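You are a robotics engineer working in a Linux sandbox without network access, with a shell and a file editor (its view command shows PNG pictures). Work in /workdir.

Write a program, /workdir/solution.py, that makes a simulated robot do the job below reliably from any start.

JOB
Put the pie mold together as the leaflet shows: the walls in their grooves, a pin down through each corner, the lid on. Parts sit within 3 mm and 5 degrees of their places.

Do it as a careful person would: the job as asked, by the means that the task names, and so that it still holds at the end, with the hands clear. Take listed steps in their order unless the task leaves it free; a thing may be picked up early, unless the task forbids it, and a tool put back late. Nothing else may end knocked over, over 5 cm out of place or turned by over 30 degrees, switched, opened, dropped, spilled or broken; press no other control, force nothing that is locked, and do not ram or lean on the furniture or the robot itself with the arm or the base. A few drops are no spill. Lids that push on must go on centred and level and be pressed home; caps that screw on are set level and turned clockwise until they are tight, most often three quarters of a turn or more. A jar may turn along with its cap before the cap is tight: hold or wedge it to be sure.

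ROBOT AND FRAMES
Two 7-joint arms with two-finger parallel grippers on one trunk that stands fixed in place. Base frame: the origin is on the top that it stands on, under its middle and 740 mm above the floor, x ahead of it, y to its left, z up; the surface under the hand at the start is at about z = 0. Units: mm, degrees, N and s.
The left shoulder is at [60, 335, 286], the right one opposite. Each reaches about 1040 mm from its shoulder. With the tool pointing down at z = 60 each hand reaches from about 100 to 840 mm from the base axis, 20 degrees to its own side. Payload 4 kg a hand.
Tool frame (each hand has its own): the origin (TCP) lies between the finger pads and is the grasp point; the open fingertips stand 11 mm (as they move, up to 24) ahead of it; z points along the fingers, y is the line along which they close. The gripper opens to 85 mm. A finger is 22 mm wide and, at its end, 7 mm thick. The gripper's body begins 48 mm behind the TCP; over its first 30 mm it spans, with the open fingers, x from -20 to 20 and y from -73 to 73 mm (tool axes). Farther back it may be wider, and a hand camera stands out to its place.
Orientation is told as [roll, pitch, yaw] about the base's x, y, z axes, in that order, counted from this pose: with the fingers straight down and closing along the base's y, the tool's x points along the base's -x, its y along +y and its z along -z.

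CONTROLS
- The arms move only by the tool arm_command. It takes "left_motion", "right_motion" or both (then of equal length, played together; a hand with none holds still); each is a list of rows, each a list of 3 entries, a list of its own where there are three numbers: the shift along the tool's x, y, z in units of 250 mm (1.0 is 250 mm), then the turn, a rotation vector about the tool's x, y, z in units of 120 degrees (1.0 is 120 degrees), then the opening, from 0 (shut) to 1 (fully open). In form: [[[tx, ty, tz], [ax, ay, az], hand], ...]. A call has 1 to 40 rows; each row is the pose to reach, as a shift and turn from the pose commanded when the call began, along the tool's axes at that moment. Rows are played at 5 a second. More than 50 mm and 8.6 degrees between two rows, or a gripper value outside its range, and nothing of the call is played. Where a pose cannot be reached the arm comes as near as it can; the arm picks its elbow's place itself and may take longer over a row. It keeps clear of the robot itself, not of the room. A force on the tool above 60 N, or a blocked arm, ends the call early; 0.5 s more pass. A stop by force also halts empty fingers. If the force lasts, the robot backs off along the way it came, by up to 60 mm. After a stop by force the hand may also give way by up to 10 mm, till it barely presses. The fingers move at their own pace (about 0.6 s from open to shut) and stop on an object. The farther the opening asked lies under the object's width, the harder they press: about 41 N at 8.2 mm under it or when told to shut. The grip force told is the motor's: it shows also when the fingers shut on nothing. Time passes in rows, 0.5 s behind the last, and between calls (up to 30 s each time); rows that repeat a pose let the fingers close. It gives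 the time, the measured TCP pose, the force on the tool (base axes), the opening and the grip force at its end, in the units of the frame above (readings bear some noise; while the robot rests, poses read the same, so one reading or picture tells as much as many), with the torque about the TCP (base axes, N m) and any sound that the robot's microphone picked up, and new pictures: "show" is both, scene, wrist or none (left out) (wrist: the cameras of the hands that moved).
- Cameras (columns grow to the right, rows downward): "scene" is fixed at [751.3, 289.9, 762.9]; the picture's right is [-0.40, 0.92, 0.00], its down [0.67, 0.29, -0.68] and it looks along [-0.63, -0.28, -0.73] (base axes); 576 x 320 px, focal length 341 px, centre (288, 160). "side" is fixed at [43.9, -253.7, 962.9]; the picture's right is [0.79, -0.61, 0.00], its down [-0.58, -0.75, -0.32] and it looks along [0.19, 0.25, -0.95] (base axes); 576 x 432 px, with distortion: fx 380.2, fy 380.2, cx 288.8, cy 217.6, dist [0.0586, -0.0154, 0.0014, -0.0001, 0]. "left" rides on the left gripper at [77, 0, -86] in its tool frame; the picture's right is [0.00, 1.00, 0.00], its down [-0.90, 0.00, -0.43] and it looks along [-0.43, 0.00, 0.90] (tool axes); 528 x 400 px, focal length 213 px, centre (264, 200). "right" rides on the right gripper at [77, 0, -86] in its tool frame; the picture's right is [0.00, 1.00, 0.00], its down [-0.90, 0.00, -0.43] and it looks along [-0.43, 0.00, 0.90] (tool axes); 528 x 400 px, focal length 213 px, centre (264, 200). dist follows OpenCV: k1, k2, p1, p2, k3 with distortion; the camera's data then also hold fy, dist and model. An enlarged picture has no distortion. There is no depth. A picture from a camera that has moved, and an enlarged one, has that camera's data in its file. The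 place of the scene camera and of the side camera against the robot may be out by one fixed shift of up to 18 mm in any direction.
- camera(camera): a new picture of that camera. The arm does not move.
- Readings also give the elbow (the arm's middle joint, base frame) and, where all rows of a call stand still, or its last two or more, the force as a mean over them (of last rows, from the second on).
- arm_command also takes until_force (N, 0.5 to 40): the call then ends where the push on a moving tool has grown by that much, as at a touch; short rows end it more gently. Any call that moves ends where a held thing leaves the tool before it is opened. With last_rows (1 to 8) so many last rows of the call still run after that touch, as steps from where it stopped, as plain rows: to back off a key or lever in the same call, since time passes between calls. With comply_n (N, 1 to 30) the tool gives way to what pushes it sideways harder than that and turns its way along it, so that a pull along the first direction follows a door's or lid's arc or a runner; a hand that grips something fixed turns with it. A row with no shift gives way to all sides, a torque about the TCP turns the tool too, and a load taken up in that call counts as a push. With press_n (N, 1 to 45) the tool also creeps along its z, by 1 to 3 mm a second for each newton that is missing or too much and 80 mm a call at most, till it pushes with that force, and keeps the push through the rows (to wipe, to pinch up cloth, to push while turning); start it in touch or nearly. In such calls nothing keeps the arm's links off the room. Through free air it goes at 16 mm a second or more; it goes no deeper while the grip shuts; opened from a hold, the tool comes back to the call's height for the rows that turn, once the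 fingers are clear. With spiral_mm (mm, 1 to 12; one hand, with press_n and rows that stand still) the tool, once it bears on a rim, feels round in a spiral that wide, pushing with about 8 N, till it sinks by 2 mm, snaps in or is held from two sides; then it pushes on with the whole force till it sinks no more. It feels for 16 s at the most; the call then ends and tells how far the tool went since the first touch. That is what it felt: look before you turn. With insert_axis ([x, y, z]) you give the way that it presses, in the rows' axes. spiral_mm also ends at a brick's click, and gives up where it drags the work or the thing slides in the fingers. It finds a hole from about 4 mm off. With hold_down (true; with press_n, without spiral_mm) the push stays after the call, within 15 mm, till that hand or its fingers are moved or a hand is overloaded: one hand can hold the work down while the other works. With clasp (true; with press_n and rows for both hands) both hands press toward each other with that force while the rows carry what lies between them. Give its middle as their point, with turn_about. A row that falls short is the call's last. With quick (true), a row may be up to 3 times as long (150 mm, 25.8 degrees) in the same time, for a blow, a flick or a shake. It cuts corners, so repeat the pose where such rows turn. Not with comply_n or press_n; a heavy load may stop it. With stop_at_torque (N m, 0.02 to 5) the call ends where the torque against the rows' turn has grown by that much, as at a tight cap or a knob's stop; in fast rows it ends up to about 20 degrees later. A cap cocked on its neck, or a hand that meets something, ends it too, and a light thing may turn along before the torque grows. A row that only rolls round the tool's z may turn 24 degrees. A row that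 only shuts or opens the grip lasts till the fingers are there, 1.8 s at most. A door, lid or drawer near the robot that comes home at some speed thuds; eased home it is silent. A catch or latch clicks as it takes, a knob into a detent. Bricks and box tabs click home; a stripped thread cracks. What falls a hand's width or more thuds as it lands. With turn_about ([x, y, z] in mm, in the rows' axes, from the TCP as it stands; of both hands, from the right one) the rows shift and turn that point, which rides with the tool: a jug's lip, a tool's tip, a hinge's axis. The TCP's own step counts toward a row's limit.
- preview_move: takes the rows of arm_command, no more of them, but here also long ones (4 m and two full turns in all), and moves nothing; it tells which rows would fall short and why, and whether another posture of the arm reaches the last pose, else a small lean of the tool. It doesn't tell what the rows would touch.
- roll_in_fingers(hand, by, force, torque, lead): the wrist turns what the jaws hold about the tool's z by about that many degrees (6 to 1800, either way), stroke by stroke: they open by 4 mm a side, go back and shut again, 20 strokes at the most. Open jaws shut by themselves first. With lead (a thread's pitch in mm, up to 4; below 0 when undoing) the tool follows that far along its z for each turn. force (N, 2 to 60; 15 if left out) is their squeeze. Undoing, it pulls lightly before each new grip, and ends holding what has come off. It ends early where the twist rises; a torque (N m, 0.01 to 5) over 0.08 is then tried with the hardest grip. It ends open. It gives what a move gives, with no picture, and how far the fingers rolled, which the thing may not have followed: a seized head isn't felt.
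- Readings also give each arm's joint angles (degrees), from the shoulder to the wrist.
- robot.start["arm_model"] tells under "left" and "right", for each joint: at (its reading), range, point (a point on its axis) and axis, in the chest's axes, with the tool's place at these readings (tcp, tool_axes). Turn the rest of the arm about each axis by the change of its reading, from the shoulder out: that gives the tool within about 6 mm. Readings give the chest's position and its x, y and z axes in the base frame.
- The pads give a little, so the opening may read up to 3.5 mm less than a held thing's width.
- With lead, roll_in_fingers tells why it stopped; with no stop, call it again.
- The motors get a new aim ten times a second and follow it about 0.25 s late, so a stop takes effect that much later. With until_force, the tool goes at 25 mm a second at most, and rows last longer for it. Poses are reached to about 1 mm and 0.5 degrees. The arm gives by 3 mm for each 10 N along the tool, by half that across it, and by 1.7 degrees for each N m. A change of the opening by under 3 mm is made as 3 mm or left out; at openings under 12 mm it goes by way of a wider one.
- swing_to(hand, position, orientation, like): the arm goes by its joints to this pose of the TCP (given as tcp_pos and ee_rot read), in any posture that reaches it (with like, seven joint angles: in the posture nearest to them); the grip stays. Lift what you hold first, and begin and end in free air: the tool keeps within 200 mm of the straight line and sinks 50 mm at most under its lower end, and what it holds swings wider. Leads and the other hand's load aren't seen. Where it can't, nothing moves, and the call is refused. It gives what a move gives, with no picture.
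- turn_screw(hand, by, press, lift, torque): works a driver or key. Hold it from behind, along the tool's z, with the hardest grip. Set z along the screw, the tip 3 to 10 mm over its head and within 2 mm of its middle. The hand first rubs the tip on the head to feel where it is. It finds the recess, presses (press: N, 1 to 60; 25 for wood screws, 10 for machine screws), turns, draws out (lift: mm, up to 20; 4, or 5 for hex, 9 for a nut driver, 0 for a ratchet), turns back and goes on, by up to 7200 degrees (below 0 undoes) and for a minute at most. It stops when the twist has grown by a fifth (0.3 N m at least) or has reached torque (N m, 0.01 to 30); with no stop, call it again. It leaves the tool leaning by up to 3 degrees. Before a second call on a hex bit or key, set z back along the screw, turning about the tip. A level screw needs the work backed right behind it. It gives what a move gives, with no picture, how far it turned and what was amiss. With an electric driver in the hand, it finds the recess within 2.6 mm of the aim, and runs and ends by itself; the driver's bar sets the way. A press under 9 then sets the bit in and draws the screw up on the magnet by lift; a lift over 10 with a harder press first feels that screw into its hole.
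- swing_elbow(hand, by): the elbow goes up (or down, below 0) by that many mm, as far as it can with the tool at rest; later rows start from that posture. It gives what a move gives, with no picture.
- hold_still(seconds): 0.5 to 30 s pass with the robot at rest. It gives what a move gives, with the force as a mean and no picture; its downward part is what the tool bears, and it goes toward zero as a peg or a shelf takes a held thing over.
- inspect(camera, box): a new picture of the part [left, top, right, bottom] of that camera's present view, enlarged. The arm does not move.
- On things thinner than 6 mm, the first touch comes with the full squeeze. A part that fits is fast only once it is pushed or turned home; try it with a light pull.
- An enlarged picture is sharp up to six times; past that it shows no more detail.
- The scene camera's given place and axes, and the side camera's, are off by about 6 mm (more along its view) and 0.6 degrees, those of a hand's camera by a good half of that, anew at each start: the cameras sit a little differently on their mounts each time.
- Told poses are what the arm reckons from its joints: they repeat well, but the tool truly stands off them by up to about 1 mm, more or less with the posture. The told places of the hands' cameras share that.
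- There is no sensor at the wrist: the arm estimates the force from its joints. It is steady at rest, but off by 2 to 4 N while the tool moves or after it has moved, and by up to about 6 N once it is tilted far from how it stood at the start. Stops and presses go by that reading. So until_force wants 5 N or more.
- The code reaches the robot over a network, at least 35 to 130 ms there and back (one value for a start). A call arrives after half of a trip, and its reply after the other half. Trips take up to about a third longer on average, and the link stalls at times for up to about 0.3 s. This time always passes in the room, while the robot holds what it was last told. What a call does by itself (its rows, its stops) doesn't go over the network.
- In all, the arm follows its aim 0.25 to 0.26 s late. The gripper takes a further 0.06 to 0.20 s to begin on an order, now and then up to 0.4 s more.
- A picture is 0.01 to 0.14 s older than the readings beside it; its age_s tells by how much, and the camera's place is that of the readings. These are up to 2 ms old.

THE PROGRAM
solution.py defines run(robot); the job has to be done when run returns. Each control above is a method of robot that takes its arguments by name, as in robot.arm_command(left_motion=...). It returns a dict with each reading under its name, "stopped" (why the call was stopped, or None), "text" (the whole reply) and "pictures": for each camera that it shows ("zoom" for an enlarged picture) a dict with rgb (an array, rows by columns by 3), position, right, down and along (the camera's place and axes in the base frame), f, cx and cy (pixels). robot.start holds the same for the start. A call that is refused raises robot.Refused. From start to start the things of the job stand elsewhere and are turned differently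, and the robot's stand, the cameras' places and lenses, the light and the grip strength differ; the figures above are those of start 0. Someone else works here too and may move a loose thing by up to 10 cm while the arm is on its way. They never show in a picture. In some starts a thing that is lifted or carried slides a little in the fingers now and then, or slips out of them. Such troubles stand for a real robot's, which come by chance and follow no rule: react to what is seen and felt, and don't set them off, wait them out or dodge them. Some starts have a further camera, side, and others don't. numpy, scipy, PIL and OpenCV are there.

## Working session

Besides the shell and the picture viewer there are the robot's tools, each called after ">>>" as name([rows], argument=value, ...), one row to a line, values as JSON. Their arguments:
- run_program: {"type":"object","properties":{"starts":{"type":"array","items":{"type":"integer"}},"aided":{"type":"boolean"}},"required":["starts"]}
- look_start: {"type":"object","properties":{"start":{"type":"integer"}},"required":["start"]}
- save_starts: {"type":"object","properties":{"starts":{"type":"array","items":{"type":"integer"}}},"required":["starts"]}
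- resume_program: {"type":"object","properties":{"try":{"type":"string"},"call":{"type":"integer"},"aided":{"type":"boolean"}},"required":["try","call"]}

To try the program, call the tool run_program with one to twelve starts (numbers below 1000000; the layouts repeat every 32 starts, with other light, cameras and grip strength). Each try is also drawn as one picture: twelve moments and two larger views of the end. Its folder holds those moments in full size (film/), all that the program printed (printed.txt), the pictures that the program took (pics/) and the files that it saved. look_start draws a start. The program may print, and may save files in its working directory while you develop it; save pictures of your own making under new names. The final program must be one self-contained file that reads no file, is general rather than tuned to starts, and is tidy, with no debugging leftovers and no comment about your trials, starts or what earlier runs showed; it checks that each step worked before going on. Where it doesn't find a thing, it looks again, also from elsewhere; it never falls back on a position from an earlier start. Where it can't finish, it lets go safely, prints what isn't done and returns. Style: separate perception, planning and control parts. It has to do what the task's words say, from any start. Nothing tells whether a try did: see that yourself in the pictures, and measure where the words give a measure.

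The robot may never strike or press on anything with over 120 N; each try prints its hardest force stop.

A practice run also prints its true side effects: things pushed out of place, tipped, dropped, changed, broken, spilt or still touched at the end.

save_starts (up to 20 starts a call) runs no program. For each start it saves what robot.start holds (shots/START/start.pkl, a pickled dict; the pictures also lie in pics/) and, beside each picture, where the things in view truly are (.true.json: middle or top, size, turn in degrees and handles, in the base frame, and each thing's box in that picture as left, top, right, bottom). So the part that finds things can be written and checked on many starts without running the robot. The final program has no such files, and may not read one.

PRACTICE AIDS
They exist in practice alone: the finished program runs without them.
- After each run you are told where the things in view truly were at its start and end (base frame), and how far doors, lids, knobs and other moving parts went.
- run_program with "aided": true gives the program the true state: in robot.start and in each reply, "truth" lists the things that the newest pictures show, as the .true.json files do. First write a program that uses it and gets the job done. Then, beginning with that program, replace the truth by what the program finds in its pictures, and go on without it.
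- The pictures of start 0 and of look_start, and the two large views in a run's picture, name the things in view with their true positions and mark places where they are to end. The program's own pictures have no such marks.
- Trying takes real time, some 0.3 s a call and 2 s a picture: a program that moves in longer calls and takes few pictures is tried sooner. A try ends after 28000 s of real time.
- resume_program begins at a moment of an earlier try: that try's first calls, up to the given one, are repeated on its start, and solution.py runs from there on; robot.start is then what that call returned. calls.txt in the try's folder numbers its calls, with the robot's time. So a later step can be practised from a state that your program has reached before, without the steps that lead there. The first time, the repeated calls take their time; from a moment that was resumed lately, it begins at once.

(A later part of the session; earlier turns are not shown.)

```bash
cd /workdir && cat src/40_search.py src/45_table.py
```

```text
# ======================================================================================
# Perception: searching the table for the parts
# ======================================================================================

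def resting(shape, axes, floor):
    """The pose with these axes that has the shape's middle over the origin and its lowest point on floor."""
    middle = axes @ shape.centre
    return pose([-middle[0], -middle[1], floor - (shape.skeleton @ axes[2]).min()], axes)


def stances(shape):
    """The ways in which a part may stand or lie."""
    if shape is LEAFLET:
        return [pose(3 * Z, turn(X, -30))]
    if shape not in NAMES:
        return [np.eye(4)]
    leans = {LID: (0,), LONG_WALL: (0, 95, -90), SHORT_WALL: (0, 95, -80)}[shape]
    return [resting(shape, turn(X, lean), floor) for lean in leans for floor in (0, BOARD_TOP)]


def level_edges(shape, stance, count=64):
    """An even choice of the level edges that show from above."""
    eyes = [apply(inverse(stance), [x, y, 450.0]) for x in (-150, 150) for y in (-150, 150)]
    points, along, _ = (np.concatenate(column) for column in zip(*map(shape.outline, eyes)))
    points, along = apply(stance, points), along @ stance[:3, :3].T
    level = np.flatnonzero((np.abs(along[:, 2]) < 0.3) & (points[:, 2] < 100))
    picked = level[np.linspace(0, len(level) - 1, count).astype(int)]
    return points[picked], along[picked]


def unexplained_edges(view, bodies):
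    """The view's edge pixels, and their directions, that belong to none of the bodies."""
    taken = np.zeros(view.size[::-1], np.uint8)
    for body in filter(view.may_see, bodies):
        _, pixels, normals, depth, _ = view.outline(body, bodies)
        reach = normals[:, ::-1] * [-0.6, 0.6] * (body.shape.spacing * view.focal / depth)[:, None]
        cv2.polylines(taken, np.stack([pixels - reach, pixels + reach], 1).round().astype(np.int32), False, 1, 3)
    pixels, tangents = view.edgels
    keep = taken[pixels[:, 1].astype(int), pixels[:, 0].astype(int)] == 0
    return pixels[keep], tangents[keep]


class Relief:
    """Where the views agree that a level edge runs, cell by cell over a piece of the table."""

    CELL, STOREY = 3.0, 6.0

    def __init__(self, views, region, known):
        self.low, self.known = np.asarray(region[0], float), known
        self.size = np.ceil((region[1] - self.low) / self.CELL).astype(int)
        self.shots = {}
        for view in views:
            self.shots.setdefault(view.shot, {})[view] = unexplained_edges(view, known)
        self.levels = {}

    def level(self, storey):
        if storey not in self.levels:
            height = storey * self.STOREY
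            coarse = np.maximum(self.size // 6, 2)
            spots = np.dstack(np.meshgrid(*((np.arange(n) + 0.5) / n for n in coarse))) * self.size * self.CELL + self.low
            spots = np.insert(spots.reshape(-1, 2), 2, height, axis=1)
            large = [body for body in self.known if body.shape.bounds[1, 2] > 150]
            votes, voters = np.zeros((DIRECTIONS, *self.size[::-1]), np.float32), np.float32(1)
            for edges in self.shots.values():
                seen = np.any([view.sees(spots, large) for view in edges], 0).reshape(coarse[::-1])
                if seen.any():
                    seen = cv2.resize(seen.astype(np.float32), tuple(self.size))
                    votes += self._laid_out(edges, height) * seen
                    voters = voters + seen
            self.levels[storey] = votes / voters
        return self.levels[storey]

    def _laid_out(self, edges, height):
        """The edges of one shot on a level, less what their clutter would match by chance."""
        layers = np.zeros((DIRECTIONS, *self.size[::-1]), np.float32)
        for view, (pixels, tangents) in edges.items():
            points = view.on_level(pixels, height)[:, :2]
            along = view.on_level(pixels + tangents, height)[:, :2] - points
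            cells = np.round((points - self.low) / self.CELL).astype(int)
            inside = ((cells >= 0) & (cells < self.size)).all(1)
            for slack in (-0.3, 0.3):
                layers[direction_bin(along[inside], slack), cells[inside, 1], cells[inside, 0]] = 1
        for layer in layers:
            layer[:] = np.minimum(2.2 * cv2.GaussianBlur(layer, (0, 0), 1.0), 1)
            layer -= 0.7 * cv2.blur(layer, (13, 13))
        return layers

    def candidates(self, shape, stance, count):
        """The bodies, in a stance shifted and turned on the table, that fit the edges best."""
        points, along = level_edges(shape, stance)
        pad = int(np.abs(points[:, :2]).max() * 1.5 / self.CELL) + 1
        storeys = np.round(points[:, 2] / self.STOREY).astype(int)
        padded = {s: np.pad(self.level(s), ((0, 0), (pad, pad), (pad, pad))) for s in set(storeys)}
        yaws = np.arange(0, 180 if shape in (BASE, LID) else 360, np.clip(400 / shape.radius, 2, 7.5))
        fits = np.zeros((len(yaws), *self.size[::-1]), np.float32)
        for fit, yaw in zip(fits, yaws):
            axes = turn(Z, yaw)
            cells = np.round((points @ axes.T)[:, :2] / self.CELL).astype(int) + pad
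            for storey, direction, (x, y) in zip(storeys, direction_bin(along @ axes.T), cells):
                fit += padded[storey][direction, y:y + self.size[1], x:x + self.size[0]]
        found = []
        for _ in range(count):
            index, y, x = np.unravel_index(fits.argmax(), fits.shape)
            found.append(Body(shape, pose([*(self.low + self.CELL * np.array([x, y])), 0], turn(Z, yaws[index])) @ stance))
            near = int(0.4 * shape.radius / self.CELL)
            fits[(index + np.arange(-4, 5)) % len(yaws), max(y - near, 0):y + near, max(x - near, 0):x + near] = 0
        return found


def edge_match(views, bodies, tolerance, others=(), pivot=np.zeros(3), twists=np.zeros((1, 6)), count=80):
    """How well the bodies' outlines lie on edges, after each of the twists about the pivot."""
    axes = Rotation.from_rotvec(twists[:, 3:], degrees=True).as_matrix()
    found, total = np.zeros(len(twists)), len(bodies[0].shape.edges) / 8
    for view, body in itertools.product(views, bodies):
        points, _, normals, depth, weights = view.outline(body, others)
        if len(points) < 8:
            continue
        share = max(1.0, len(points) / count)
        picked = np.arange(0, len(points) - 0.5, share).astype(int)
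        back = inverse(view.shot.pose)
        local = (points[picked] - pivot) @ (back[:3, :3] @ axes).transpose(0, 2, 1) + apply(back, pivot + twists[:, :3])[:, None]
        pixels = np.clip(np.round(view.middle + view.focal * local[..., :2] / local[..., 2:]), 0, view.size - 1).astype(int)
        away = view.chamfer[direction_bin(normals[picked, ::-1] * [1, -1]), pixels[..., 1], pixels[..., 0]] / 4
        spread = np.maximum(tolerance * view.focal / depth[picked], 1.0)
        found += share * (1 / (1 + (away / spread) ** 2)) @ weights[picked]
        total += share * weights[picked].sum()
    return found / total


def shake_into_place(bodies, views, belief, tolerances, others=(), samples=200):
    """A random search that moves the bodies together and narrows down on the best match. Gives that match."""
    random = np.random.default_rng(0)
    cover, gone, pivot = belief.scatter @ belief.scatter.T, np.zeros(6), belief.pivot
    stiffness = belief.stiffness(pivot)
    for tolerance in tolerances:
        twists = random.multivariate_normal(np.zeros(6), cover, samples)
        twists[0] = 0
        match = edge_match(views, bodies, tolerance, others, pivot + gone[:3], twists)
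        stray = (((gone + twists) @ stiffness) * (gone + twists)).sum(1)
        best = twists[np.argsort(0.002 * stray - match)[:samples // 10]]
        step = np.average(best, 0, weights=1 / (1 + np.arange(len(best))))
        for body in bodies:
            body.pose = twisted_about(body.pose, step, pivot + gone[:3])
        cover, gone = 0.3 * cover + 0.7 * np.cov(best.T) + 0.3 * np.outer(step, step), gone + step
    return match.max()


def camera_error(views, tool):
    """How the camera truly sits against the place told for it, from views of the open fingers."""
    told, spreads = views[0].shot.pose, np.array([3, 3, 6, 0.35, 0.35, 0.35])
    fits = [Body(OPEN_FINGERS, shifted(tool, depth * told[:3, 2])) for depth in (-7, 0, 7)]
    for fingers in fits:
        shake_into_place([fingers], views, Belief(tool, spreads, told), np.geomspace(3, 0.4, 10), samples=400)
        adjust([fingers], views, Belief(tool, 3 * spreads, told), np.geomspace(0.6, 0.2, 8))
    best = max(fits, key=lambda fingers: edge_match(views, [fingers], 0.4)[0])
    return inverse(told) @ tool @ inverse(best.pose) @ told


def best_views(views, body, count, others=()):
    """The views that show the body largest, one from each shot."""
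    def worth(view):
        points = apply(body.pose, body.shape.skeleton[::max(1, len(body.shape.skeleton) // 20)])
        return view.sees(points, others).mean() ** 2 * view.focal / np.linalg.norm(view.eye - body.centre)

    ranked = sorted(((worth(view), i) for i, view in enumerate(views) if view.may_see(body)), reverse=True)
    chosen = {}
    for value, index in ranked:
        if value > 0.15 * ranked[0][0]:
            chosen.setdefault(views[index].shot, views[index])
    return list(chosen.values())[:count]


def overlap(first, second):
    """Whether two bodies claim the same room."""
    if np.linalg.norm(first.centre - second.centre) > first.shape.radius + second.shape.radius:
        return False
    inside = np.abs(apply(inverse(second.pose) @ first.pose, first.shape.skeleton) - second.shape.centre)
    return (inside < (second.shape.bounds[1] - second.shape.bounds[0]) / 2 + 2).all(1).mean() > 0.3


def before_leaflet(points, known):
    """Whether the points are neither in the leaflet nor beyond it, where the table ends."""
    return all(other.clearance(points) >= 1 and apply(inverse(level(other.pose)), points)[:, 1].max() < BACKDROP.bounds[0, 1]
               for other in known if other.shape is LEAFLET)


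def plausible(body, known):
    """Whether the body rests on or near the table without cutting through it or the known bodies."""
    cloud = body.cloud
    cuts = [(other.shape.distance(apply(inverse(other.pose), cloud)) < min(-1.2, 2 - other.shape.spacing / 2)).mean()
            for other in known if other is not body and other.clearance(cloud) < 0]
    return -5 < cloud[:, 2].min() < 75 and sum(cuts) < 0.03 and before_leaflet(cloud, known)


def fit_load(load, pads, views, others, slides=()):
    """The load where views show it in the fingers. If slides are given, it may have slid down by one of them or tipped."""
    pin, spin, steady = load.shape is PIN, 3.0 if load.shape is LID else 0.2, len(slides) == 0
    across = unit(pads[:3, 1] * [1, 1, 0])
    upright = pose(pads[:3, 3], np.stack([np.cross(across, Z), across, Z], 1))

    def fit(slide, tip, along, down, pitch):
        body = Body(load.shape, twisted_about(load.pose, np.concatenate([-slide * Z, tip * across]), pads[:3, 3]))
        belief = Belief(body.pose, (0.1 if pin and not steady else along, 0.25, down, 0.3, 0.05 if pin else pitch, spin), upright)
        adjust([body], views, belief, [*np.geomspace(1.6, 0.3, 7), 0.3, 0.25, 0.25], others, trust_size=not pin)
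        body.match = edge_match(views, [body], 0.35, others, count=300)[0]
        return body

    if steady:
        return fit(0, 0, 1.5, 0.2, 0.3)
    held = fit(0, 0, 1.0, 0.7, 0.6)
    moved = [fit(slide, 0, 1.2, 6, 0.7) for slide in slides]
    moved += [fit(0, tip, 1.2, 2, 5) for tip in (-15, -10, -5, 5, 10, 15) if not pin]
    moved = [body for body in moved if (load.centre - body.centre)[2] < max(slides) + 3]
    best = max([held, *moved], key=lambda body: body.match)
    shift, swivel = np.linalg.norm(best.centre - held.centre), gap(best.pose, held.pose)[1]
    log("   load held %.2f" % held.match, "slid", [("%.2f" % b.match, "%.1f" % (b.centre - load.centre)[2]) for b in moved])  # DEV
    return best if shift > 2.5 or swivel > 2 or best.match > held.match + 0.04 else held


def fit_point(pin, pads, view):
    """Tips a held pin between the pads until its point lies where the view shows it."""
    axis, across = pin.pose[:3, 2], pads[:3, 1]
    across = across * np.sign(np.cross(across, axis) @ (view.eye - pin.centre))
    toward = np.cross(across, axis)
    point = pose(pin.pose[:3, 3], np.stack([toward, across, axis], 1))
    points, along = apply(point, PIN_POINT.edges[:, :3]), PIN_POINT.edges[:, 3:6] @ point[:3, :3].T
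    normals = unit(view.project(points + 0.1 * along)[0] - view.project(points)[0])[:, ::-1] * [-1, 1]
    twists = np.array([[0, 0, 0, *(tip * across + lean * toward)] for tip in np.arange(-10, 10, 0.1) for lean in np.arange(-1, 1.05, 0.1)])
    moved = (points - pads[:3, 3]) @ Rotation.from_rotvec(twists[:, 3:], degrees=True).as_matrix().transpose(0, 2, 1) + pads[:3, 3]
    strength = view.edge_strength(view.project(moved)[0], normals)
    sure = strength / (strength + 8 * view.grain)
    cone, right = PIN_POINT.edges[:, 0] > 0, PIN_POINT.edges[:, 1] > 0
    fits = np.prod([sure[:, chosen].mean(1) for chosen in (cone & right, cone & ~right, ~cone)], 0) ** (1 / 3)
    fits /= 1 + (np.linalg.norm(twists, axis=1) / 12) ** 2
    best = twists[fits.argmax()]
    log("   point %.1f %.1f %.2f" % (best[3:] @ across, best[3:] @ toward, fits.max()), "second %.2f" % fits[np.abs((twists - best)[:, 3:] @ across) > 1].max())  # DEV
    if fits.max() > 0.2:
        pin.pose = twisted_about(pin.pose, best, pads[:3, 3])


def fit_mouth(mouth, view, others):
    """Shifts the mouth of a bore, level with the table, onto its picture. Tells whether it shows there."""
    belief = Belief(mouth.pose, (1.7, 1.7, 0.01, 0.01, 0.01, 0.01))
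    shake_into_place([mouth], [view], belief, (1.0, 0.6, 0.4, 0.3), others)
    adjust([mouth], [view], belief, (0.4, 0.3, 0.2, 0.2), others)
    log("   bore", (mouth.pose - belief.anchor)[:2, 3].round(1), "%.2f" % edge_match([view], [mouth], 0.3, others)[0])  # DEV
    return edge_match([view], [mouth], 0.3, others)[0] > 0.35


def flipped(body):
    """The poses in which a wall fills the same room the other way round."""
    return [Body(body.shape, twisted_about(body.pose, np.concatenate([np.zeros(3), 180 * axis]), body.centre)) for axis in body.pose[:3, :3].T]


def rough_belief(body, wide=1.0):
    """How far a thing on the table may truly be from a rough pose."""
    across, spin = 3 * wide, 200 / body.shape.radius * wide
    if body.shape not in (*NAMES, LEAFLET):
        return Belief(level(body.pose), (across, across, 1.0, 0.25, 0.25, spin))
    if body.shape is PIN:
        head, sink = pose(apply(body.pose, PIN_HEAD_MIDDLE * Z)), body.pose[2, 3] - BOARD_TOP
        if body.lean < 30 and -15 < sink < 6:
            return Belief(shifted(body.pose, -sink * Z), (across, across, 0.1, 1.5, 1.5, 6), head)
        return Belief(body.pose, (across, across, across, 6, 6, 6), head)
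< truncated lines 265-274 >
...adjust([body], views, belief, finest * np.array([1.5, 1.2, 1, 1, 1]), others)
    body.match = edge_match(views, [body], 1.2 * finest, others)[0]
    return body


def right_way_round(body, views, others, finest=1.0):
    """The best fit of a wall among the ways round that it may be."""
    rivals = [polish(rival, views, others, finest=finest) for rival in flipped(body)] if body.shape in WALLS else []
    return max([body, *rivals], key=lambda rival: rival.match)


def search(shape, views, region, known, count=1, hints=(), phantoms=()):
    """Up to count bodies of this shape in the region, the likeliest first, leaving out the known ones.

    What looks like one of the phantoms, which a close look did not find, comes last.
    """
    def worth(body):
        return body.match - 0.15 * sum(other.shape is shape and np.linalg.norm(other.centre - body.centre) < 8 for other in phantoms)

    if shape is PIN:
        return sorted(search_pins(views, region, known), key=worth, reverse=True)[:count]
    relief = Relief(views, region, known)
    guesses = [body for stance in stances(shape) for body in relief.candidates(shape, stance, 12 if shape is LEAFLET else 2 + 2 * count)]
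    guesses += [Body(shape, hint.pose) for hint in hints if hint.shape is shape]
    guesses = [body for body in guesses if not any(overlap(body, other) for other in known)]
    for body in guesses:
        body.match = shake_into_place([body], best_views(views, body, 4, known), rough_belief(body), (3, 2), known, 120)
    guesses = [polish(body, views, known) for body in sorted(guesses, key=lambda body: -body.match)[:1 + 4 * count]]
    guesses = [body for body in guesses if shape is LEAFLET or plausible(body, known)]
    found = []
    while guesses and len(found) < count:
        found.append(right_way_round(max(guesses, key=worth), views, known))
        guesses = [body for body in guesses if not overlap(body, found[-1])]
    return found


def shows_brass(views, pin, others):
    """The share of the views in which the pin's head, where they can see it, looks like brass."""
    head = apply(pin.pose, [PIN_HEAD_MIDDLE * Z])
    shares = []
    for view in views:
        spots = head + 3.5 * np.array([X, -X, Y, -Y]) @ view.shot.pose[:3, :3].T
        x, y = view.project(spots[view.sees(spots, others)])[0].round().astype(int).T
        shares += list(view.brass[y, x])
    return np.mean(shares) if shares else 0.0


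def brass_heads(views, region, known):
    """The middles of the pins' heads that at least two shots agree on, with their votes."""
    screens = [body for body in known if body.shape.bounds[1, 2] > 150]
    points = []
    for view in views:
        _, _, stats, middles = cv2.connectedComponentsWithStats(view.brass.astype(np.uint8))
        for area, middle in zip(stats[1:, cv2.CC_STAT_AREA], middles[1:]):
            line = np.array([view.on_level(middle, height) for height in range(4, 120, 2)])
            size = area * (view.project(line[0])[1] / view.focal) ** 2
            if 50 < size < 1200 and view.sees(line[:1], screens)[0]:
                points.append(line)
    points = np.concatenate(points or [np.zeros((0, 3))])
    points = points[((points[:, :2] > region[0]) & (points[:, :2] < region[1])).all(1)]
    votes, voters = {}, {}
    for view in views:
        pixels, depth = view.project(points)
        seen = view.sees(points, screens)
        x, y = np.clip(pixels.round(), 0, view.size - 1).astype(int).T
        inside = cv2.distanceTransform(view.brass.astype(np.uint8), cv2.DIST_L2, 3)[y, x] * depth / view.focal
        votes[view.shot] = np.maximum(votes.get(view.shot, 0), seen * np.sqrt(np.minimum(inside / 6, 1)))
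        voters[view.shot] = np.maximum(voters.get(view.shot, 0), seen)
    support = sum(votes.values()) / (sum(voters.values()) + 1.0) * (sum(vote > 0 for vote in votes.values()) >= 2)
    heads = []
    while len(points) and support.max() > 0.35:
        best = support.argmax()
        near = np.linalg.norm(points - points[best], axis=1) < 28
        heads.append((points[near & (support > 0.9 * support[best])].mean(0), support[best]))
        support[near] = 0
    return heads


def search_pins(views, region, known):
    """All pins in the region, standing or lying, the likeliest first, leaving out the known ones."""
    pins = []
    for head, support in brass_heads(views, region, known):
        stands = [np.eye(3)] if head[2] > 40 else [turn(Z, yaw) @ turn(Y, 85) for yaw in range(0, 360, 10)]
        guesses = [Body(PIN, pose(head - PIN_HEAD_MIDDLE * axes[:, 2], axes)) for axes in stands]
        if before_leaflet(head[None], known) and not any(other.shape is PIN and other.clearance(head[None]) < 3 for other in known):
            near = best_views(views, guesses[0], 6, known)
            pin = max(guesses, key=lambda guess: edge_match(near, [guess], 2.5, known)[0])
            polish(pin, views, [*known, Body(SOCKET, pin.pose)] if pin.lean < 30 else known, rough_belief(pin, 0.4))
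            pin.match = support
            pins.append(pin)
    return pins
# ======================================================================================
# Perception: what is known of the things on the table
# ======================================================================================

TABLE_REGION = np.array([(20.0, -500), (880, 600)])
LEAST_MATCH = {LEAFLET: 0.4, BASE: 0.3, LID: 0.35, LONG_WALL: 0.33, SHORT_WALL: 0.33, PIN: 0.43}


class Table:
    """The mold's base, the parts that are in their places on it, the loose parts, and the obstacles."""

    def __init__(self, arm_roots):
        self.fixtures = [Body(ARM_FOOT, pose(root)) for root in arm_roots] + [Body(TRUNK, np.eye(4))]
        self.leaflet, self.base, self.clutter = None, None, None
        self.sockets, self.loose, self.phantoms, self.placed = [], [], [], {}

    @property
    def mold(self):
        return [self.base, *self.placed.values()] if self.base else []

    @property
    def due(self):
        """The kind of part whose turn it is, or None once all are in place."""
        return next((place.shape for place in PLACES if place not in self.placed), None)

    def bodies(self, *left_out):
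        stand = [self.leaflet, Body(EASEL, level(self.leaflet.pose))] if self.leaflet else []
        return [body for body in (*self.fixtures, *stand, *self.sockets, *self.mold, *self.loose) if body not in left_out]

    def obstacles(self, *left_out):
        """The bodies, and a screen behind the leaflet, where the table ends and furniture may stand."""
        return self.bodies(*left_out) + ([Body(BACKDROP, level(self.leaflet.pose))] if self.leaflet else [])

    def goal(self, place, spin=0.0):
        return self.base.pose @ place.pose @ pose(axes=turn(Z, spin))

    def nearest_goal(self, place, part):
        return min((self.goal(place, spin) for spin in place.turns), key=lambda goal: gap(goal, part.pose)[1])

    def mouth(self, place):
        """Where a pin enters the upper knuckle on its way to this place, given how the short wall truly stands."""
        wall = next(self.placed[earlier] for earlier in place.footing if earlier.shape is SHORT_WALL)
        tops = apply(wall.pose, SHORT_WALL.knuckle_top * [[1, 1, 1], [-1, 1, 1]])
        top = min(tops, key=lambda top: np.linalg.norm(top - self.goal(place)[:3, 3]))
        return Body(KNUCKLE_MOUTH, pose((*top[:2], GROOVE_FLOOR + SHORT_WALL.knuckle_top[2])))

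    def open_places(self, shape):
        return [place for place in PLACES if place.shape is shape and place not in self.placed]

    def goals(self, shape):
        return [self.goal(place, spin) for place in self.open_places(shape) for spin in place.turns]

    def missing(self, shape, held=()):
        return max(0, len(self.open_places(shape)) - sum(part.shape is shape for part in (*self.loose, *held)))

    def in_the_way(self):
        """The loose parts that lie where the mold is to grow."""
        return [part for part in self.loose if Body(MOLD_ROOM, self.base.pose).clearance(part.cloud) < 4]

    def roughness(self, part):
        """How much of the table under the part showed edges in the last survey; infinite where the table may have ended."""
        low, high = part.shape.bounds + [[-6], [6]]
        spread = np.stack(np.meshgrid(*(np.arange(a, b + 3, 4.0) for a, b in zip(low, high))), -1).reshape(-1, 3)
        x, y = np.round((apply(part.pose, spread)[:, :2] - TABLE_REGION[0]) / Relief.CELL).astype(int).T
        inside = min(x.min(), y.min()) >= 0 and x.max() < self.clutter.shape[1] and y.max() < self.clutter.shape[0]
        return self.clutter[y, x].mean() if inside else np.inf

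    def free_sockets(self):
        return [socket for socket in self.sockets if all(socket.clearance(part.cloud) > 0 for part in self.loose)]

    # ---------------------------------------------------------------------------- the mold

    def locate_mold(self, views, others=(), spread=1.0, finest=1.0):
        """Fits the base with all that is on it. Gives how well they match."""
        others = [*self.bodies(), *others]
        for place, part in self.placed.items():
            part.pose = self.nearest_goal(place, part)
        belief = rough_belief(self.base, spread)
        shake_into_place(self.mold, views, belief, np.geomspace(3.5 * spread, 1.2 * finest, 7), others)
        adjust(self.mold, views, belief, finest * np.array([1.5, 1.2, 1]), others)
        adjust([self.base], views, Belief(self.base.pose, (0.5, 0.5, 0.5, 0.1, 0.1, 0.3)), [finest] * 3, others)
        for part in self.placed.values():
            play = Belief(part.pose, (0.7, 0.7, 0.4, 0.7, 0.4, 0.4), part.pose)
            adjust([part], views, play, finest * np.array([1.5, 1.2, 1, 1, 1]), others)
        return edge_match(views, self.mold, 1.2 * finest, others)[0]

    def search_mold(self, views):
        """Looks all over the table for the base with what is on it."""
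        shape = assembly(self.placed) if self.placed else BASE
        found = search(shape, views, TABLE_REGION, self.bodies(*self.mold), hints=self.mold and [Body(shape, self.base.pose)])
        log("  search mold", [(body.match, body.centre) for body in found])  # DEV
        if found and found[0].match > LEAST_MATCH[BASE]:
            for part in self.placed.values():
                part.pose = found[0].pose @ inverse(self.base.pose) @ part.pose
            self.base = Body(BASE, found[0].pose)

    def sits_in(self, place, part):
        """Whether the part is where it belongs. Pins, and what later parts hold in place, are given more slack."""
        goal = Body(part.shape, self.nearest_goal(place, part))
        rises = [part.centre - goal.centre] if part.shape is PIN else part.corners - goal.corners
        slack = 1.5 * (part.shape is PIN or any(place in later.footing for later in self.placed))
        log("  sits", descr(part), (part.centre - goal.centre)[:2].round(1), np.max(rises, 0)[2].round(1))  # DEV
        return np.linalg.norm((part.centre - goal.centre)[:2]) < 3 + slack and np.max(rises, 0)[2] < 2.6 + slack and part.lean < 8

    def adopt(self):
        """Counts the loose parts that turn out to sit in their places as placed, and those that lack their footing as loose."""
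        for place in PLACES:
            if not all(earlier in self.placed for earlier in place.footing):
                self.loose += [self.placed.pop(place)] if place in self.placed else []
            elif place not in self.placed:
                for part in self.loose:
                    if part.shape is place.shape and gap(self.nearest_goal(place, part), part.pose)[0] < 8 and self.sits_in(place, part):
                        self.placed[place] = part
                        self.loose.remove(part)
                        break

    def check_mold(self, views):
        """Fits each placed part on its own. Gives the places that are in doubt.

        Each shot is first brought into line with the mold, so that the arm's own errors drop out.
        """
        shots = {}
        for view in views:
            shots.setdefault(view.shot, []).append(view)
        for shot, own in shots.items():
            before = self.base.pose
            self.locate_mold(own, spread=0.6, finest=0.7)
            for earlier in itertools.takewhile(lambda other: other is not shot, shots):
                earlier.pose = self.base.pose @ inverse(before) @ earlier.pose
        for place, part in self.placed.items():
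            goal = Body(part.shape, self.nearest_goal(place, part))
            polish(part, views, self.bodies(), Belief(goal.pose, (1.5, 1.5, 2.5, 2, 2, 1), pose(goal.centre)), 0.7)
        return [place for place, part in self.placed.items() if not self.sits_in(place, part) or part.match < 0.28]

    # ---------------------------------------------------------------------------- the loose parts

    def find_leaflet(self, views):
        found = search(LEAFLET, views, TABLE_REGION, self.bodies())
        self.leaflet = found[0] if found and found[0].match > LEAST_MATCH[LEAFLET] else None

    def take_stock(self, views, held):
        """Finds the loose parts anew in views of the whole table."""
        hints, self.loose = self.loose, []
        for shape in (LID, PIN, LONG_WALL, SHORT_WALL):
            if self.missing(shape, held):
                found = search(shape, views, TABLE_REGION, self.bodies(), self.missing(shape, held), hints, self.phantoms)
                log("  find", [descr(body) for body in found])  # DEV
                self.loose += [body for body in found if body.match > LEAST_MATCH[shape]]
            for pin in self.loose if shape is PIN else ():
                in_socket = pin.shape is PIN and pin.lean < 10 and abs(pin.pose[2, 3] - BOARD_TOP) < 3
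                if in_socket and all(socket.clearance(pin.cloud) > 0 for socket in self.sockets):
                    self.sockets.append(Body(SOCKET, pose(apply(pin.pose, SOCKET_DEPTH * Z) - SOCKET_DEPTH * Z)))
        edges = Relief(views, TABLE_REGION, self.bodies()).level(1).max(0) > 0.2
        things = (np.vstack([body.corners[:, :2] for body in self.bodies()]) - TABLE_REGION[0]) / Relief.CELL
        between = cv2.fillConvexPoly(np.zeros(edges.shape, np.uint8), cv2.convexHull(things.astype(np.int32)), 1)
        self.clutter = np.where(between, edges, np.inf)

    def refresh(self, part, views, finest=0.7):
        """Fits a loose part to close views. Tells whether it is still there."""
        others = self.bodies(part)
        best = right_way_round(polish(Body(part.shape, part.pose), views, others, finest=finest), views, others, finest)
        if part.shape is PIN:
            best.match = shows_brass(views, best, others)
        log("  refresh", descr(best))  # DEV
        snap("refresh", views, [best], others)  # DEV
        if best.match > LEAST_MATCH[part.shape]:
            part.pose, part.match = best.pose, best.match
        return best.match > LEAST_MATCH[part.shape]
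```

```bash
cd /workdir && cat src/50_arm.py src/55_plan.py
```

```text
# ======================================================================================
# Planning: the arms' kinematics
# ======================================================================================

class Chain:
    """One arm's joints."""

    def __init__(self, model, chest):
        self.at, self.limits = np.array(model["at"]), np.array(model["range"])
        self.points = apply(chest, model["point"])
        self.axes = unit(np.array(model["axis"]) @ chest[:3, :3].T)
        self.tool = chest @ pose(model["tcp"], Rotation.from_matrix(np.array(model["tool_axes"]).T).as_matrix())
        self.root = self.points[0] * [1, 1, 0]

    def forward(self, joints):
        """For rows of joint angles: the tool's place and axes, and each joint's point and axis."""
        axes, shift = np.tile(np.eye(3), (len(joints), 1, 1)), np.zeros((len(joints), 3))
        points, directions = [], []
        for point, axis, angle in zip(self.points, self.axes, np.radians(joints - self.at).T):
            points.append(axes @ point + shift)
            directions.append(axes @ axis)
            cross = cross_matrix(axis)
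            axes = axes @ (np.eye(3) + np.sin(angle)[:, None, None] * cross + (1 - np.cos(angle))[:, None, None] * (cross @ cross))
            shift = points[-1] - axes @ point
        return axes @ self.tool[:3, 3] + shift, axes @ self.tool[:3, :3], np.stack(points, 1), np.stack(directions, 1)

    def solve(self, targets, joints, rounds=25):
        """Joint angles that reach each target from a first guess each, and whether they do."""
        targets, joints = np.asarray(targets), np.array(joints, float)
        for _ in range(rounds):
            place, axes, points, directions = self.forward(joints)
            spin = Rotation.from_matrix(targets[:, :3, :3] @ axes.transpose(0, 2, 1)).as_rotvec()
            error = np.hstack([(targets[:, :3, 3] - place) / 300, spin])
            jacobian = np.concatenate([np.cross(directions, place[:, None] - points) / 300, directions], 2)
            square = jacobian.transpose(0, 2, 1) @ jacobian + 0.002 * np.eye(6)
            step = np.degrees(jacobian @ np.linalg.solve(square, error[..., None]))[..., 0]
            joints += step / np.maximum(1, np.abs(step).max(1, keepdims=True) / 30)
        return joints, np.abs(error).max(1) < 0.003

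    def strain(self, joints):
        """How awkward postures are; infinite outside the joints' ranges."""
        margin = np.minimum(joints - self.limits[:, 0], self.limits[:, 1] - joints)
        cost = (np.maximum(0, 1 - margin / [30, 20, 30, 12, 30, 15, 50]) ** 2).sum(-1) * 3
        cost += (joints[..., 0] / 150) ** 2 + (joints[..., 2] / 90) ** 2 + (joints[..., 4] / 120) ** 2
        cost += np.maximum(0, 1 - np.abs(joints[..., 5]) / 25) + np.maximum(0, 1 - joints[..., 3] / 40)
        return np.where(margin.min(-1) > 2, cost, np.inf)

    def postures(self, targets, swivels=(0,)):
        """For each target the easiest posture, with the elbow swung out by one of swivels, and its strain."""
        targets = np.asarray(targets)
        wrists = targets[:, :3, 3] - WRIST_BACK * targets[:, :3, 2] - self.root
        bearing = np.degrees(np.arctan2(wrists[:, 1], wrists[:, 0])) * self.axes[0, 2]
        seeds = np.array([[[b - 0.8 * swivel, 25, swivel, 90, 0, 65, 0] for swivel in swivels] for b in bearing]).reshape(-1, 7)
        targets = np.repeat(targets, len(swivels), 0)
        axes = self.forward(seeds)[1]
        roll = np.einsum("ni,nij->nj", targets[:, :3, 0], axes)
        seeds[:, 6] = np.degrees(np.arctan2(roll[:, 1], roll[:, 0])) * np.sign(self.axes[6] @ self.tool[:3, 2])
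        joints, reached = self.solve(targets, seeds)
        joints = (joints + 180) % 360 - 180
        strain = np.where(reached, self.strain(joints), np.inf).reshape(-1, len(swivels))
        return joints.reshape(-1, len(swivels), 7)[np.arange(len(strain)), strain.argmin(1)], strain.min(1)

    def poses(self, joints):
        return [pose(place, axes) for place, axes in zip(*self.forward(np.atleast_2d(joints))[:2])]
# ======================================================================================
# Planning: grasps, viewpoints and routes
# ======================================================================================

CRUISE = 108.0
REGRASP = 15.0


def tool_down(position=(0, 0, 0), yaw=0.0, pitch=0.0):
    return pose(position, turn(Z, yaw) @ turn(Y, pitch) @ TOOL_DOWN)


def straight(start, goal, step=45.0, spin_step=8.0):
    """Poses from start (left out) to goal, close enough together for rows."""
    twist = twist_between(start, goal)
    count = int(max(1, np.ceil(np.linalg.norm(twist[:3]) / step), np.ceil(np.linalg.norm(twist[3:]) / spin_step)))
    return [twisted(start, twist * (i + 1) / count) for i in range(count)]


class Room:
    """The things that a hand and its load have to keep clear of, and the tool poses at which a step has failed."""

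    def __init__(self, bodies, failed=()):
        self.points, self.failed = np.vstack([body.cloud for body in bodies]), failed

    def clearance(self, tools, opening, load=None):
        """The least clearance over the tool's poses; load is a body in the tool's frame."""
        riders = [Body(hand_shape(round(opening)), np.eye(4))] + ([load] if load else [])
        return min(Body(rider.shape, tool @ rider.pose).clearance(self.points) for tool in tools for rider in riders)

    def distrust(self, tool):
        """What it costs to try a pose once more."""
        return 4 * sum((np.array(gap(tool, failed)) < (8, 6)).all() for failed in self.failed)


def lowest(tool, opening, load=None):
    """The height of the lowest point of a hand and its load."""
    riders = [Body(hand_shape(round(opening)), np.eye(4))] + ([load] if load else [])
    return min(apply(tool @ rider.pose, rider.shape.skeleton)[:, 2].min() for rider in riders)


def crowding(clearance):
    """What it costs to come this near to something."""
    return np.inf if clearance < 1.5 else 40 / clearance ** 1.3


class Grasp:
    """Where the tool stands in a part's frame, how wide the part is there, and how far the fingers open."""

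    def __init__(self, pads, approach, closing, depth, width, opening, cost=0.0, lean=0.0, flat=False):
        """pads is the point between the pads, depth how far the fingertips reach past it.

        With lean the hand comes in that much askew, and the part leans over to it as the fingers shut.
        A flat grasp serves only to shift a lying wall or to pass it to the other hand.
        """
        axes = np.stack([np.cross(closing, approach), closing, approach], 1)
        self.tool, self.pads = pose(pads + (depth - fingertip(width)) * approach, axes), pose((fingertip(width) - depth) * Z)
        self.entry = self.tool @ self.pads @ pose(axes=turn(X, lean)) @ inverse(self.pads)
        self.width, self.opening, self.cost, self.flat = width, opening, cost, flat
        self.release = min(width + 16, FULL_OPENING)

    def clamped(self, load):
        """A load's pose in the tool's frame once the pads have centred it and, unless it is round, lined it up."""
        planned = inverse(self.tool)
        twist = twist_between(self.pads, load.pose @ self.tool @ self.pads) * [1, 0, 1, 0, 1, load.shape is LID]
        return twisted_about(planned, twist, self.pads[:3, 3])


def top_grasps(offsets, pitches=(0,), leans=(0,)):
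    """Grasps of a wall by its upper edge."""
    return [Grasp(np.array([offset, 0, WALL_HEIGHT - 14]), turn(Y, pitch) @ -Z, side * Y, 15, WALL_THICKNESS, opening,
                  abs(offset) / 25 + abs(pitch) / 20 + abs(lean) / 5 + (34 - opening) / 30, lean)
            for offset, pitch, lean, side, opening in itertools.product(offsets, pitches, leans, (1, -1), (34, 22))]


def flat_grasps(wall):
    """Grasps of a lying wall by two opposite edges; where it slopes, the hand stays nearly level."""
    down = -np.sign(wall.pose[2, 1]) * Y
    slope = (90 - wall.lean) * np.sign(wall.pose[2, 1])
    levelled = turn(X, slope - np.clip(slope, -5, 5))
    offsets = (-42, -30, 30, 42) if wall.shape is LONG_WALL else (-16, 0, 16)
    holds = [(np.array([offset, 0, WALL_HEIGHT / 2]), levelled @ down, levelled @ Z, WALL_HEIGHT, 79, abs(offset) / 25) for offset in offsets]
    if wall.shape is SHORT_WALL:
        holds += [(height * Z, down, X, 2 * SHORT_WALL.half_plate, FULL_OPENING, abs(height - 26) / 20) for height in (26, 18)]
    return [Grasp(pads, turn(closing, pitch) @ approach, side * closing, depth, width, opening, cost + abs(pitch) / 6 + 7 - depth, flat=True)
            for pads, approach, closing, width, opening, cost in holds
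            for side, pitch, depth in itertools.product((1, -1), (0, -12, 12, -22, 22), (7, 3.5))]


def pin_grasps(pin):
    """Grasps of a pin by its head. The hand leans only to its camera's side, so that the point stays in view."""
    def grasp(closing, pitch, depth, opening, cost):
        return Grasp(PIN_HEAD_MIDDLE * Z, turn(closing, -pitch) @ -Z, closing, depth, PIN_HEAD_WIDTH, opening, cost)

    if pin.lean < 30:
        return [grasp(turn(Z, yaw) @ Y, pitch, 7.5 - pitch / 6, 38, pitch / 8) for yaw in range(0, 360, 30) for pitch in (0, 14)]
    across = unit(np.cross(pin.pose[2, :3], Z))
    return [grasp(across, pitch, 1.0, opening, abs(pitch - 45) / 20 + (34 - opening) / 20) for pitch in (35, 45, 55, 65) for opening in (34, 22)]


def grasps(part):
    """The ways to take a part as it stands or lies."""
    if part.shape in WALLS and part.lean > 45:
        return flat_grasps(part)
    if part.shape is LONG_WALL:
        return top_grasps((0, -25, 25), (0, -20, 20)) + top_grasps((0, -25, 25), leans=(-12, 12))
    if part.shape is SHORT_WALL:
        return top_grasps((0,), (0, -11, 11, -20, 20)) + top_grasps((0,), (0, -11, 11), (-12, 12, -21, 21))
    if part.shape is LID:
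        return [Grasp((LID_HEIGHT - 8) * Z, -Z, turn(Z, yaw) @ Y, 10, KNOB_WIDTH, 50, 0.3 * (yaw % 90 != 0)) for yaw in range(0, 360, 45)]
    return pin_grasps(part)


def reaching_costs(arm, tools):
    """The strain of coming to each pose, and the postures there. The elbow and the last joint have to keep some slack."""
    joints, strain = arm.chain.postures([*tools, *(shifted(tool, 90 * Z) for tool in tools), *(backed_off(tool, 95) for tool in tools)])
    strain[(joints[:, 3] < 14) | (np.abs(joints[:, 6]) > 166)] = np.inf
    return strain.reshape(3, -1).max(0), joints[:len(tools)]


def picking_cost(tool, grasp, room):
    way = [backed_off(tool, distance) for distance in (0, 20, 45, 90)]
    return grasp.cost + room.distrust(tool) + crowding(min(room.clearance(way, grasp.opening), room.clearance(way[:1], grasp.width) + 1))


def placing_cost(tool, grasp, room):
    return room.distrust(tool) + crowding(room.clearance([tool, shifted(tool, 25 * Z), shifted(tool, 90 * Z)], grasp.release))


def cheapest(options, dear_cost, most=np.inf):
    """The least of options (cost, ...) once dear_cost, which is never below 0, is added; None if all are barred.

    No more than most options that are not barred are compared.
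    """
    best, least = None, np.inf
    for cost, *option in sorted(options, key=lambda option: option[0]):
        if cost >= least or most == 0:
            break
        total = cost + dear_cost(*option)
        most -= int(np.isfinite(total))
        if total < least:
            best, least = option, total
    return None if best is None else (least, *best)


def plan_lifts(part, arms, room):
    """(cost, arm, grasp) for each way to pick the part up."""
    ways = [(picking_cost(part.pose @ grasp.entry, grasp, room), grasp) for grasp in grasps(part)]
    ways = [(cost, grasp) for cost, grasp in ways if np.isfinite(cost)]
    options = []
    for arm in arms if ways else ():
        strains = reaching_costs(arm, [part.pose @ grasp.entry for _, grasp in ways])[0]
        options += [(cost + strain + 0.7 * arm.parked, arm, grasp) for (cost, grasp), strain in zip(ways, strains) if np.isfinite(strain)]
    return options


def plan_transfer(part, lifts, goals, room):
    """The best of the lifts for taking the part to one of the goals in one hand, or None."""
    options = []
    for arm in dict.fromkeys(arm for _, arm, _ in lifts):
        ways = [(cost, grasp, goal) for cost, lifter, grasp in lifts if lifter is arm for goal in goals]
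        before = arm.chain.postures([part.pose @ grasp.entry for _, grasp, _ in ways[::len(goals)]])[0]
        strains, after = reaching_costs(arm, [goal @ grasp.tool for _, grasp, goal in ways])
        efforts = strains + np.abs(after - np.repeat(before, len(goals), 0)).max(1) / 200
        options += [(cost + effort, arm, grasp, goal) for (cost, grasp, goal), effort in zip(ways, efforts)]
    best = cheapest(options, lambda arm, grasp, goal: placing_cost(goal @ grasp.tool, grasp, room))
    return best and best[:3]


def plan_delivery(arm, goals, room):
    """The index of the goal that the arm best brings its load to, or None."""
    tools = [goal @ inverse(arm.load.pose) for goal in goals]
    strains, joints = reaching_costs(arm, tools)
    options = [(strain + np.abs(posture - arm.joints).max() / 200, index) for index, (strain, posture) in enumerate(zip(strains, joints))]
    best = cheapest(options, lambda index: placing_cost(tools[index], arm.grasp, room))


def plan_meeting(shape, giver, hold, taker, goals, room):
    """(cost, the wall's pose, the taker's grasp) for passing on a wall that is held flat, or None."""
    offset = 0 if shape is SHORT_WALL else hold.tool[0, 3] - 52 * np.sign(hold.tool[0, 3])
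    giving_hand = Room([Body(hand_shape(round(FULL_OPENING)), hold.tool)])
    takes = [(take.cost + crowding(giving_hand.clearance([take.tool], take.opening)), take) for take in top_grasps([offset])]
    if np.isinf([cost for cost, _ in takes]).all():
        return None
    meetings, options = [], []
    for x, bearing in itertools.product((270, 340), (-25, 0, 25)):
        away = turn(Z, bearing) @ (-giver.side * Y)
        up, facing = unit(away + Z), unit(away - Z) * np.sign(hold.tool[1, 2])
        meetings.append(pose((x, 0, 190), np.stack([np.cross(facing, up), facing, up], 1)))
    giving = reaching_costs(giver, [meeting @ hold.tool for meeting in meetings])[0]
    for cost, take in takes:
        cost += min(reaching_costs(taker, [goal @ take.tool for goal in goals])[0].min(), 5.0)
        taking = reaching_costs(taker, [backed_off(meeting @ take.tool, 40) for meeting in meetings])[0]
        options += [(cost + strain, meeting, take) for strain, meeting in zip(giving + taking, meetings)]

    def crowded(meeting, take):
        return crowding(room.clearance([backed_off(meeting @ grasp.tool, back) for grasp in (hold, take) for back in (0, 90)], 60) - 10)

    return cheapest(options, crowded)


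def plan_pick(part, goals, arms, room):
    """(cost, arm, grasp) for the start of a part's way to one of the goals, if need be by way of the table; or None."""
    def passing(giver, hold):
        return (plan_meeting(part.shape, giver, hold, arms[giver is arms[0]], goals, room) or [np.inf])[0]

    lifts = plan_lifts(part, arms, room)
    ways = [(cost + REGRASP, arm, grasp) for cost, arm, grasp in lifts]
    if lifts and goals:
        ways.append(cheapest(lifts, passing, 6) if lifts[0][2].flat else plan_transfer(part, lifts, goals, room))
    return min(filter(None, ways), key=lambda way: way[0], default=None)


def plan_rest(arm, arms, table):
    """A pose for the load on a bare spot of the table, from where it can go on to its place; or None."""
    shape, room = arm.load.shape, Room(table.obstacles())
    stance = resting(shape, turn(X, -90 * np.sign(arm.grasp.tool[1, 2]) * arm.grasp.flat), 0)
    mold = Body(MOLD_ROOM, table.base.pose)
    spots = [Body(shape, pose((x, y, 0), turn(Z, yaw)) @ stance)
             for x in range(130, 560, 20) for y in range(-330, 450, 20) for yaw in range(0, 180, 45)]
    spots = [spot for spot in spots if np.isfinite(table.roughness(spot)) and mold.clearance(spot.cloud, 50) > 30]
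    spots += [Body(shape, twisted_about(spot.pose, np.array([0, 0, 0, 0, 0, 180]), spot.centre)) for spot in spots]
    tools = [spot.pose @ inverse(arm.load.pose) for spot in spots]
    strains = reaching_costs(arm, tools)[0] if spots else []
    options = [(strain + np.linalg.norm(spot.centre - mold.centre) / 100 + 40 * table.roughness(spot) ** 0.5, spot, tool)
               for strain, spot, tool in zip(strains, spots, tools)]

    def onward(spot, tool):
        cost = crowding(spot.clearance(room.points) - 10) + placing_cost(tool, arm.grasp, room)
        return cost + (plan_pick(spot, table.goals(shape), arms, room) or [50])[0] if np.isfinite(cost) else cost

    best = cheapest(options, onward, 16)
    return best and best[1].pose


def plan_viewpoint(arm, eyes, points, room):
    """A tool pose that has the camera at one of the eyes (the earlier the better), seeing the points; or None."""
    turns = [tool_down(yaw=yaw, pitch=pitch) for yaw in range(0, 360, 30) for pitch in (-15, 0, 15)]
    tools = [shifted(tool, eye - (tool @ arm.camera)[:3, 3]) for eye in eyes for tool in turns]
    joints, strains = arm.chain.postures(tools)
    options = []
    for index, (tool, posture, strain) in enumerate(zip(tools, joints, strains)):
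        pixels = arm.pixels(tool, points)[0] / arm.frame
        seen = ((pixels > 0.02) & (pixels < [0.98, 0.57])).all(1).mean()
        effort = 0 if arm.parked else np.abs(posture - arm.joints).max() / 100
        options.append((strain + effort + 8 * (1 - seen) + 0.6 * (index // len(turns)), tool))
    best = cheapest(options, lambda tool: crowding(room.clearance([tool], FULL_OPENING) - 15))


def lean_and_yaw(tool):
    """A tool's orientation as the shortest lean from straight down (a rotation vector) and a yaw."""
    lean = unit(np.cross(-Z, tool[:3, 2])) * angle_between(-Z, tool[:3, 2])
    upright = Rotation.from_rotvec(-lean, degrees=True).as_matrix() @ tool[:3, :3] @ TOOL_DOWN
    return lean, heading(upright[:, 0])


def cruise(start, goal, stops, extra_turn, floor, opening, load):
    """A path over the stops (x, y) with everything above floor: up, across while turning, and down."""
    (lean_a, yaw_a), (lean_b, yaw_b) = lean_and_yaw(start), lean_and_yaw(goal)
    spin = (yaw_b - yaw_a + 180) % 360 - 180
    spin -= extra_turn * 360 * np.sign(spin)
    corners = np.array([start[:2, 3], *stops, goal[:2, 3]])
    covered = np.concatenate([[0], np.cumsum(np.linalg.norm(np.diff(corners, axis=0), axis=1) + 1e-6)])
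    count = int(max(covered[-1] / 40, abs(start[2, 3] - goal[2, 3]) / 40, (abs(spin) + np.linalg.norm(lean_b - lean_a)) / 7.5)) + 1
    path = [start]
    for share in np.linspace(0, 1, count + 1):
        axes = Rotation.from_rotvec(lean_a + share * (lean_b - lean_a), degrees=True).as_matrix() @ turn(Z, yaw_a + share * spin) @ TOOL_DOWN
        place = [np.interp(share * covered[-1], covered, column) for column in corners.T]
        tool = pose([*place, start[2, 3] + share * (goal[2, 3] - start[2, 3])], axes)
        tool = shifted(tool, max(0, floor - lowest(tool, opening, load)) * Z)
        path += straight(path[-1], tool) if sum(gap(path[-1], tool)) > 0.5 else []
    return path[1:] + straight(path[-1], goal)


def plan_routes(arm, goal, room):
    """Paths from where the arm is to the goal that are clear and keep its joints easy, the best first."""
    middle = (arm.aim[:2, 3] + goal[:2, 3]) / 2
    detours = [[], [middle + 90 * unit(middle - arm.chain.root[:2])], [(290, 0)], [(360, 120 * arm.side)]]
    for limit, floor, stops, extra_turn in itertools.product((5, 15), (CRUISE, 190, 290), detours, (0, 1)):
        path = cruise(arm.aim, goal, stops, extra_turn, floor, arm.opening, arm.load)
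        joints, strains = arm.chain.postures([arm.aim, *path])
        smooth = np.abs(np.diff(np.vstack([arm.joints, joints])[:, 6])).max() < 100
        if smooth and strains[1:].max() < max(limit, strains[0], strains[-1]) + 0.5 and np.isfinite(strains[1:]).all():
            high = [tool for tool in path if lowest(tool, arm.opening, arm.load) > CRUISE - 1]
            needed = min(15, *(room.clearance([tool], arm.opening, arm.load) - 1 for tool in high[:1] + high[-1:])) if high else 0
            if not high or room.clearance(high, arm.opening, arm.load) >= needed:
                yield path
```

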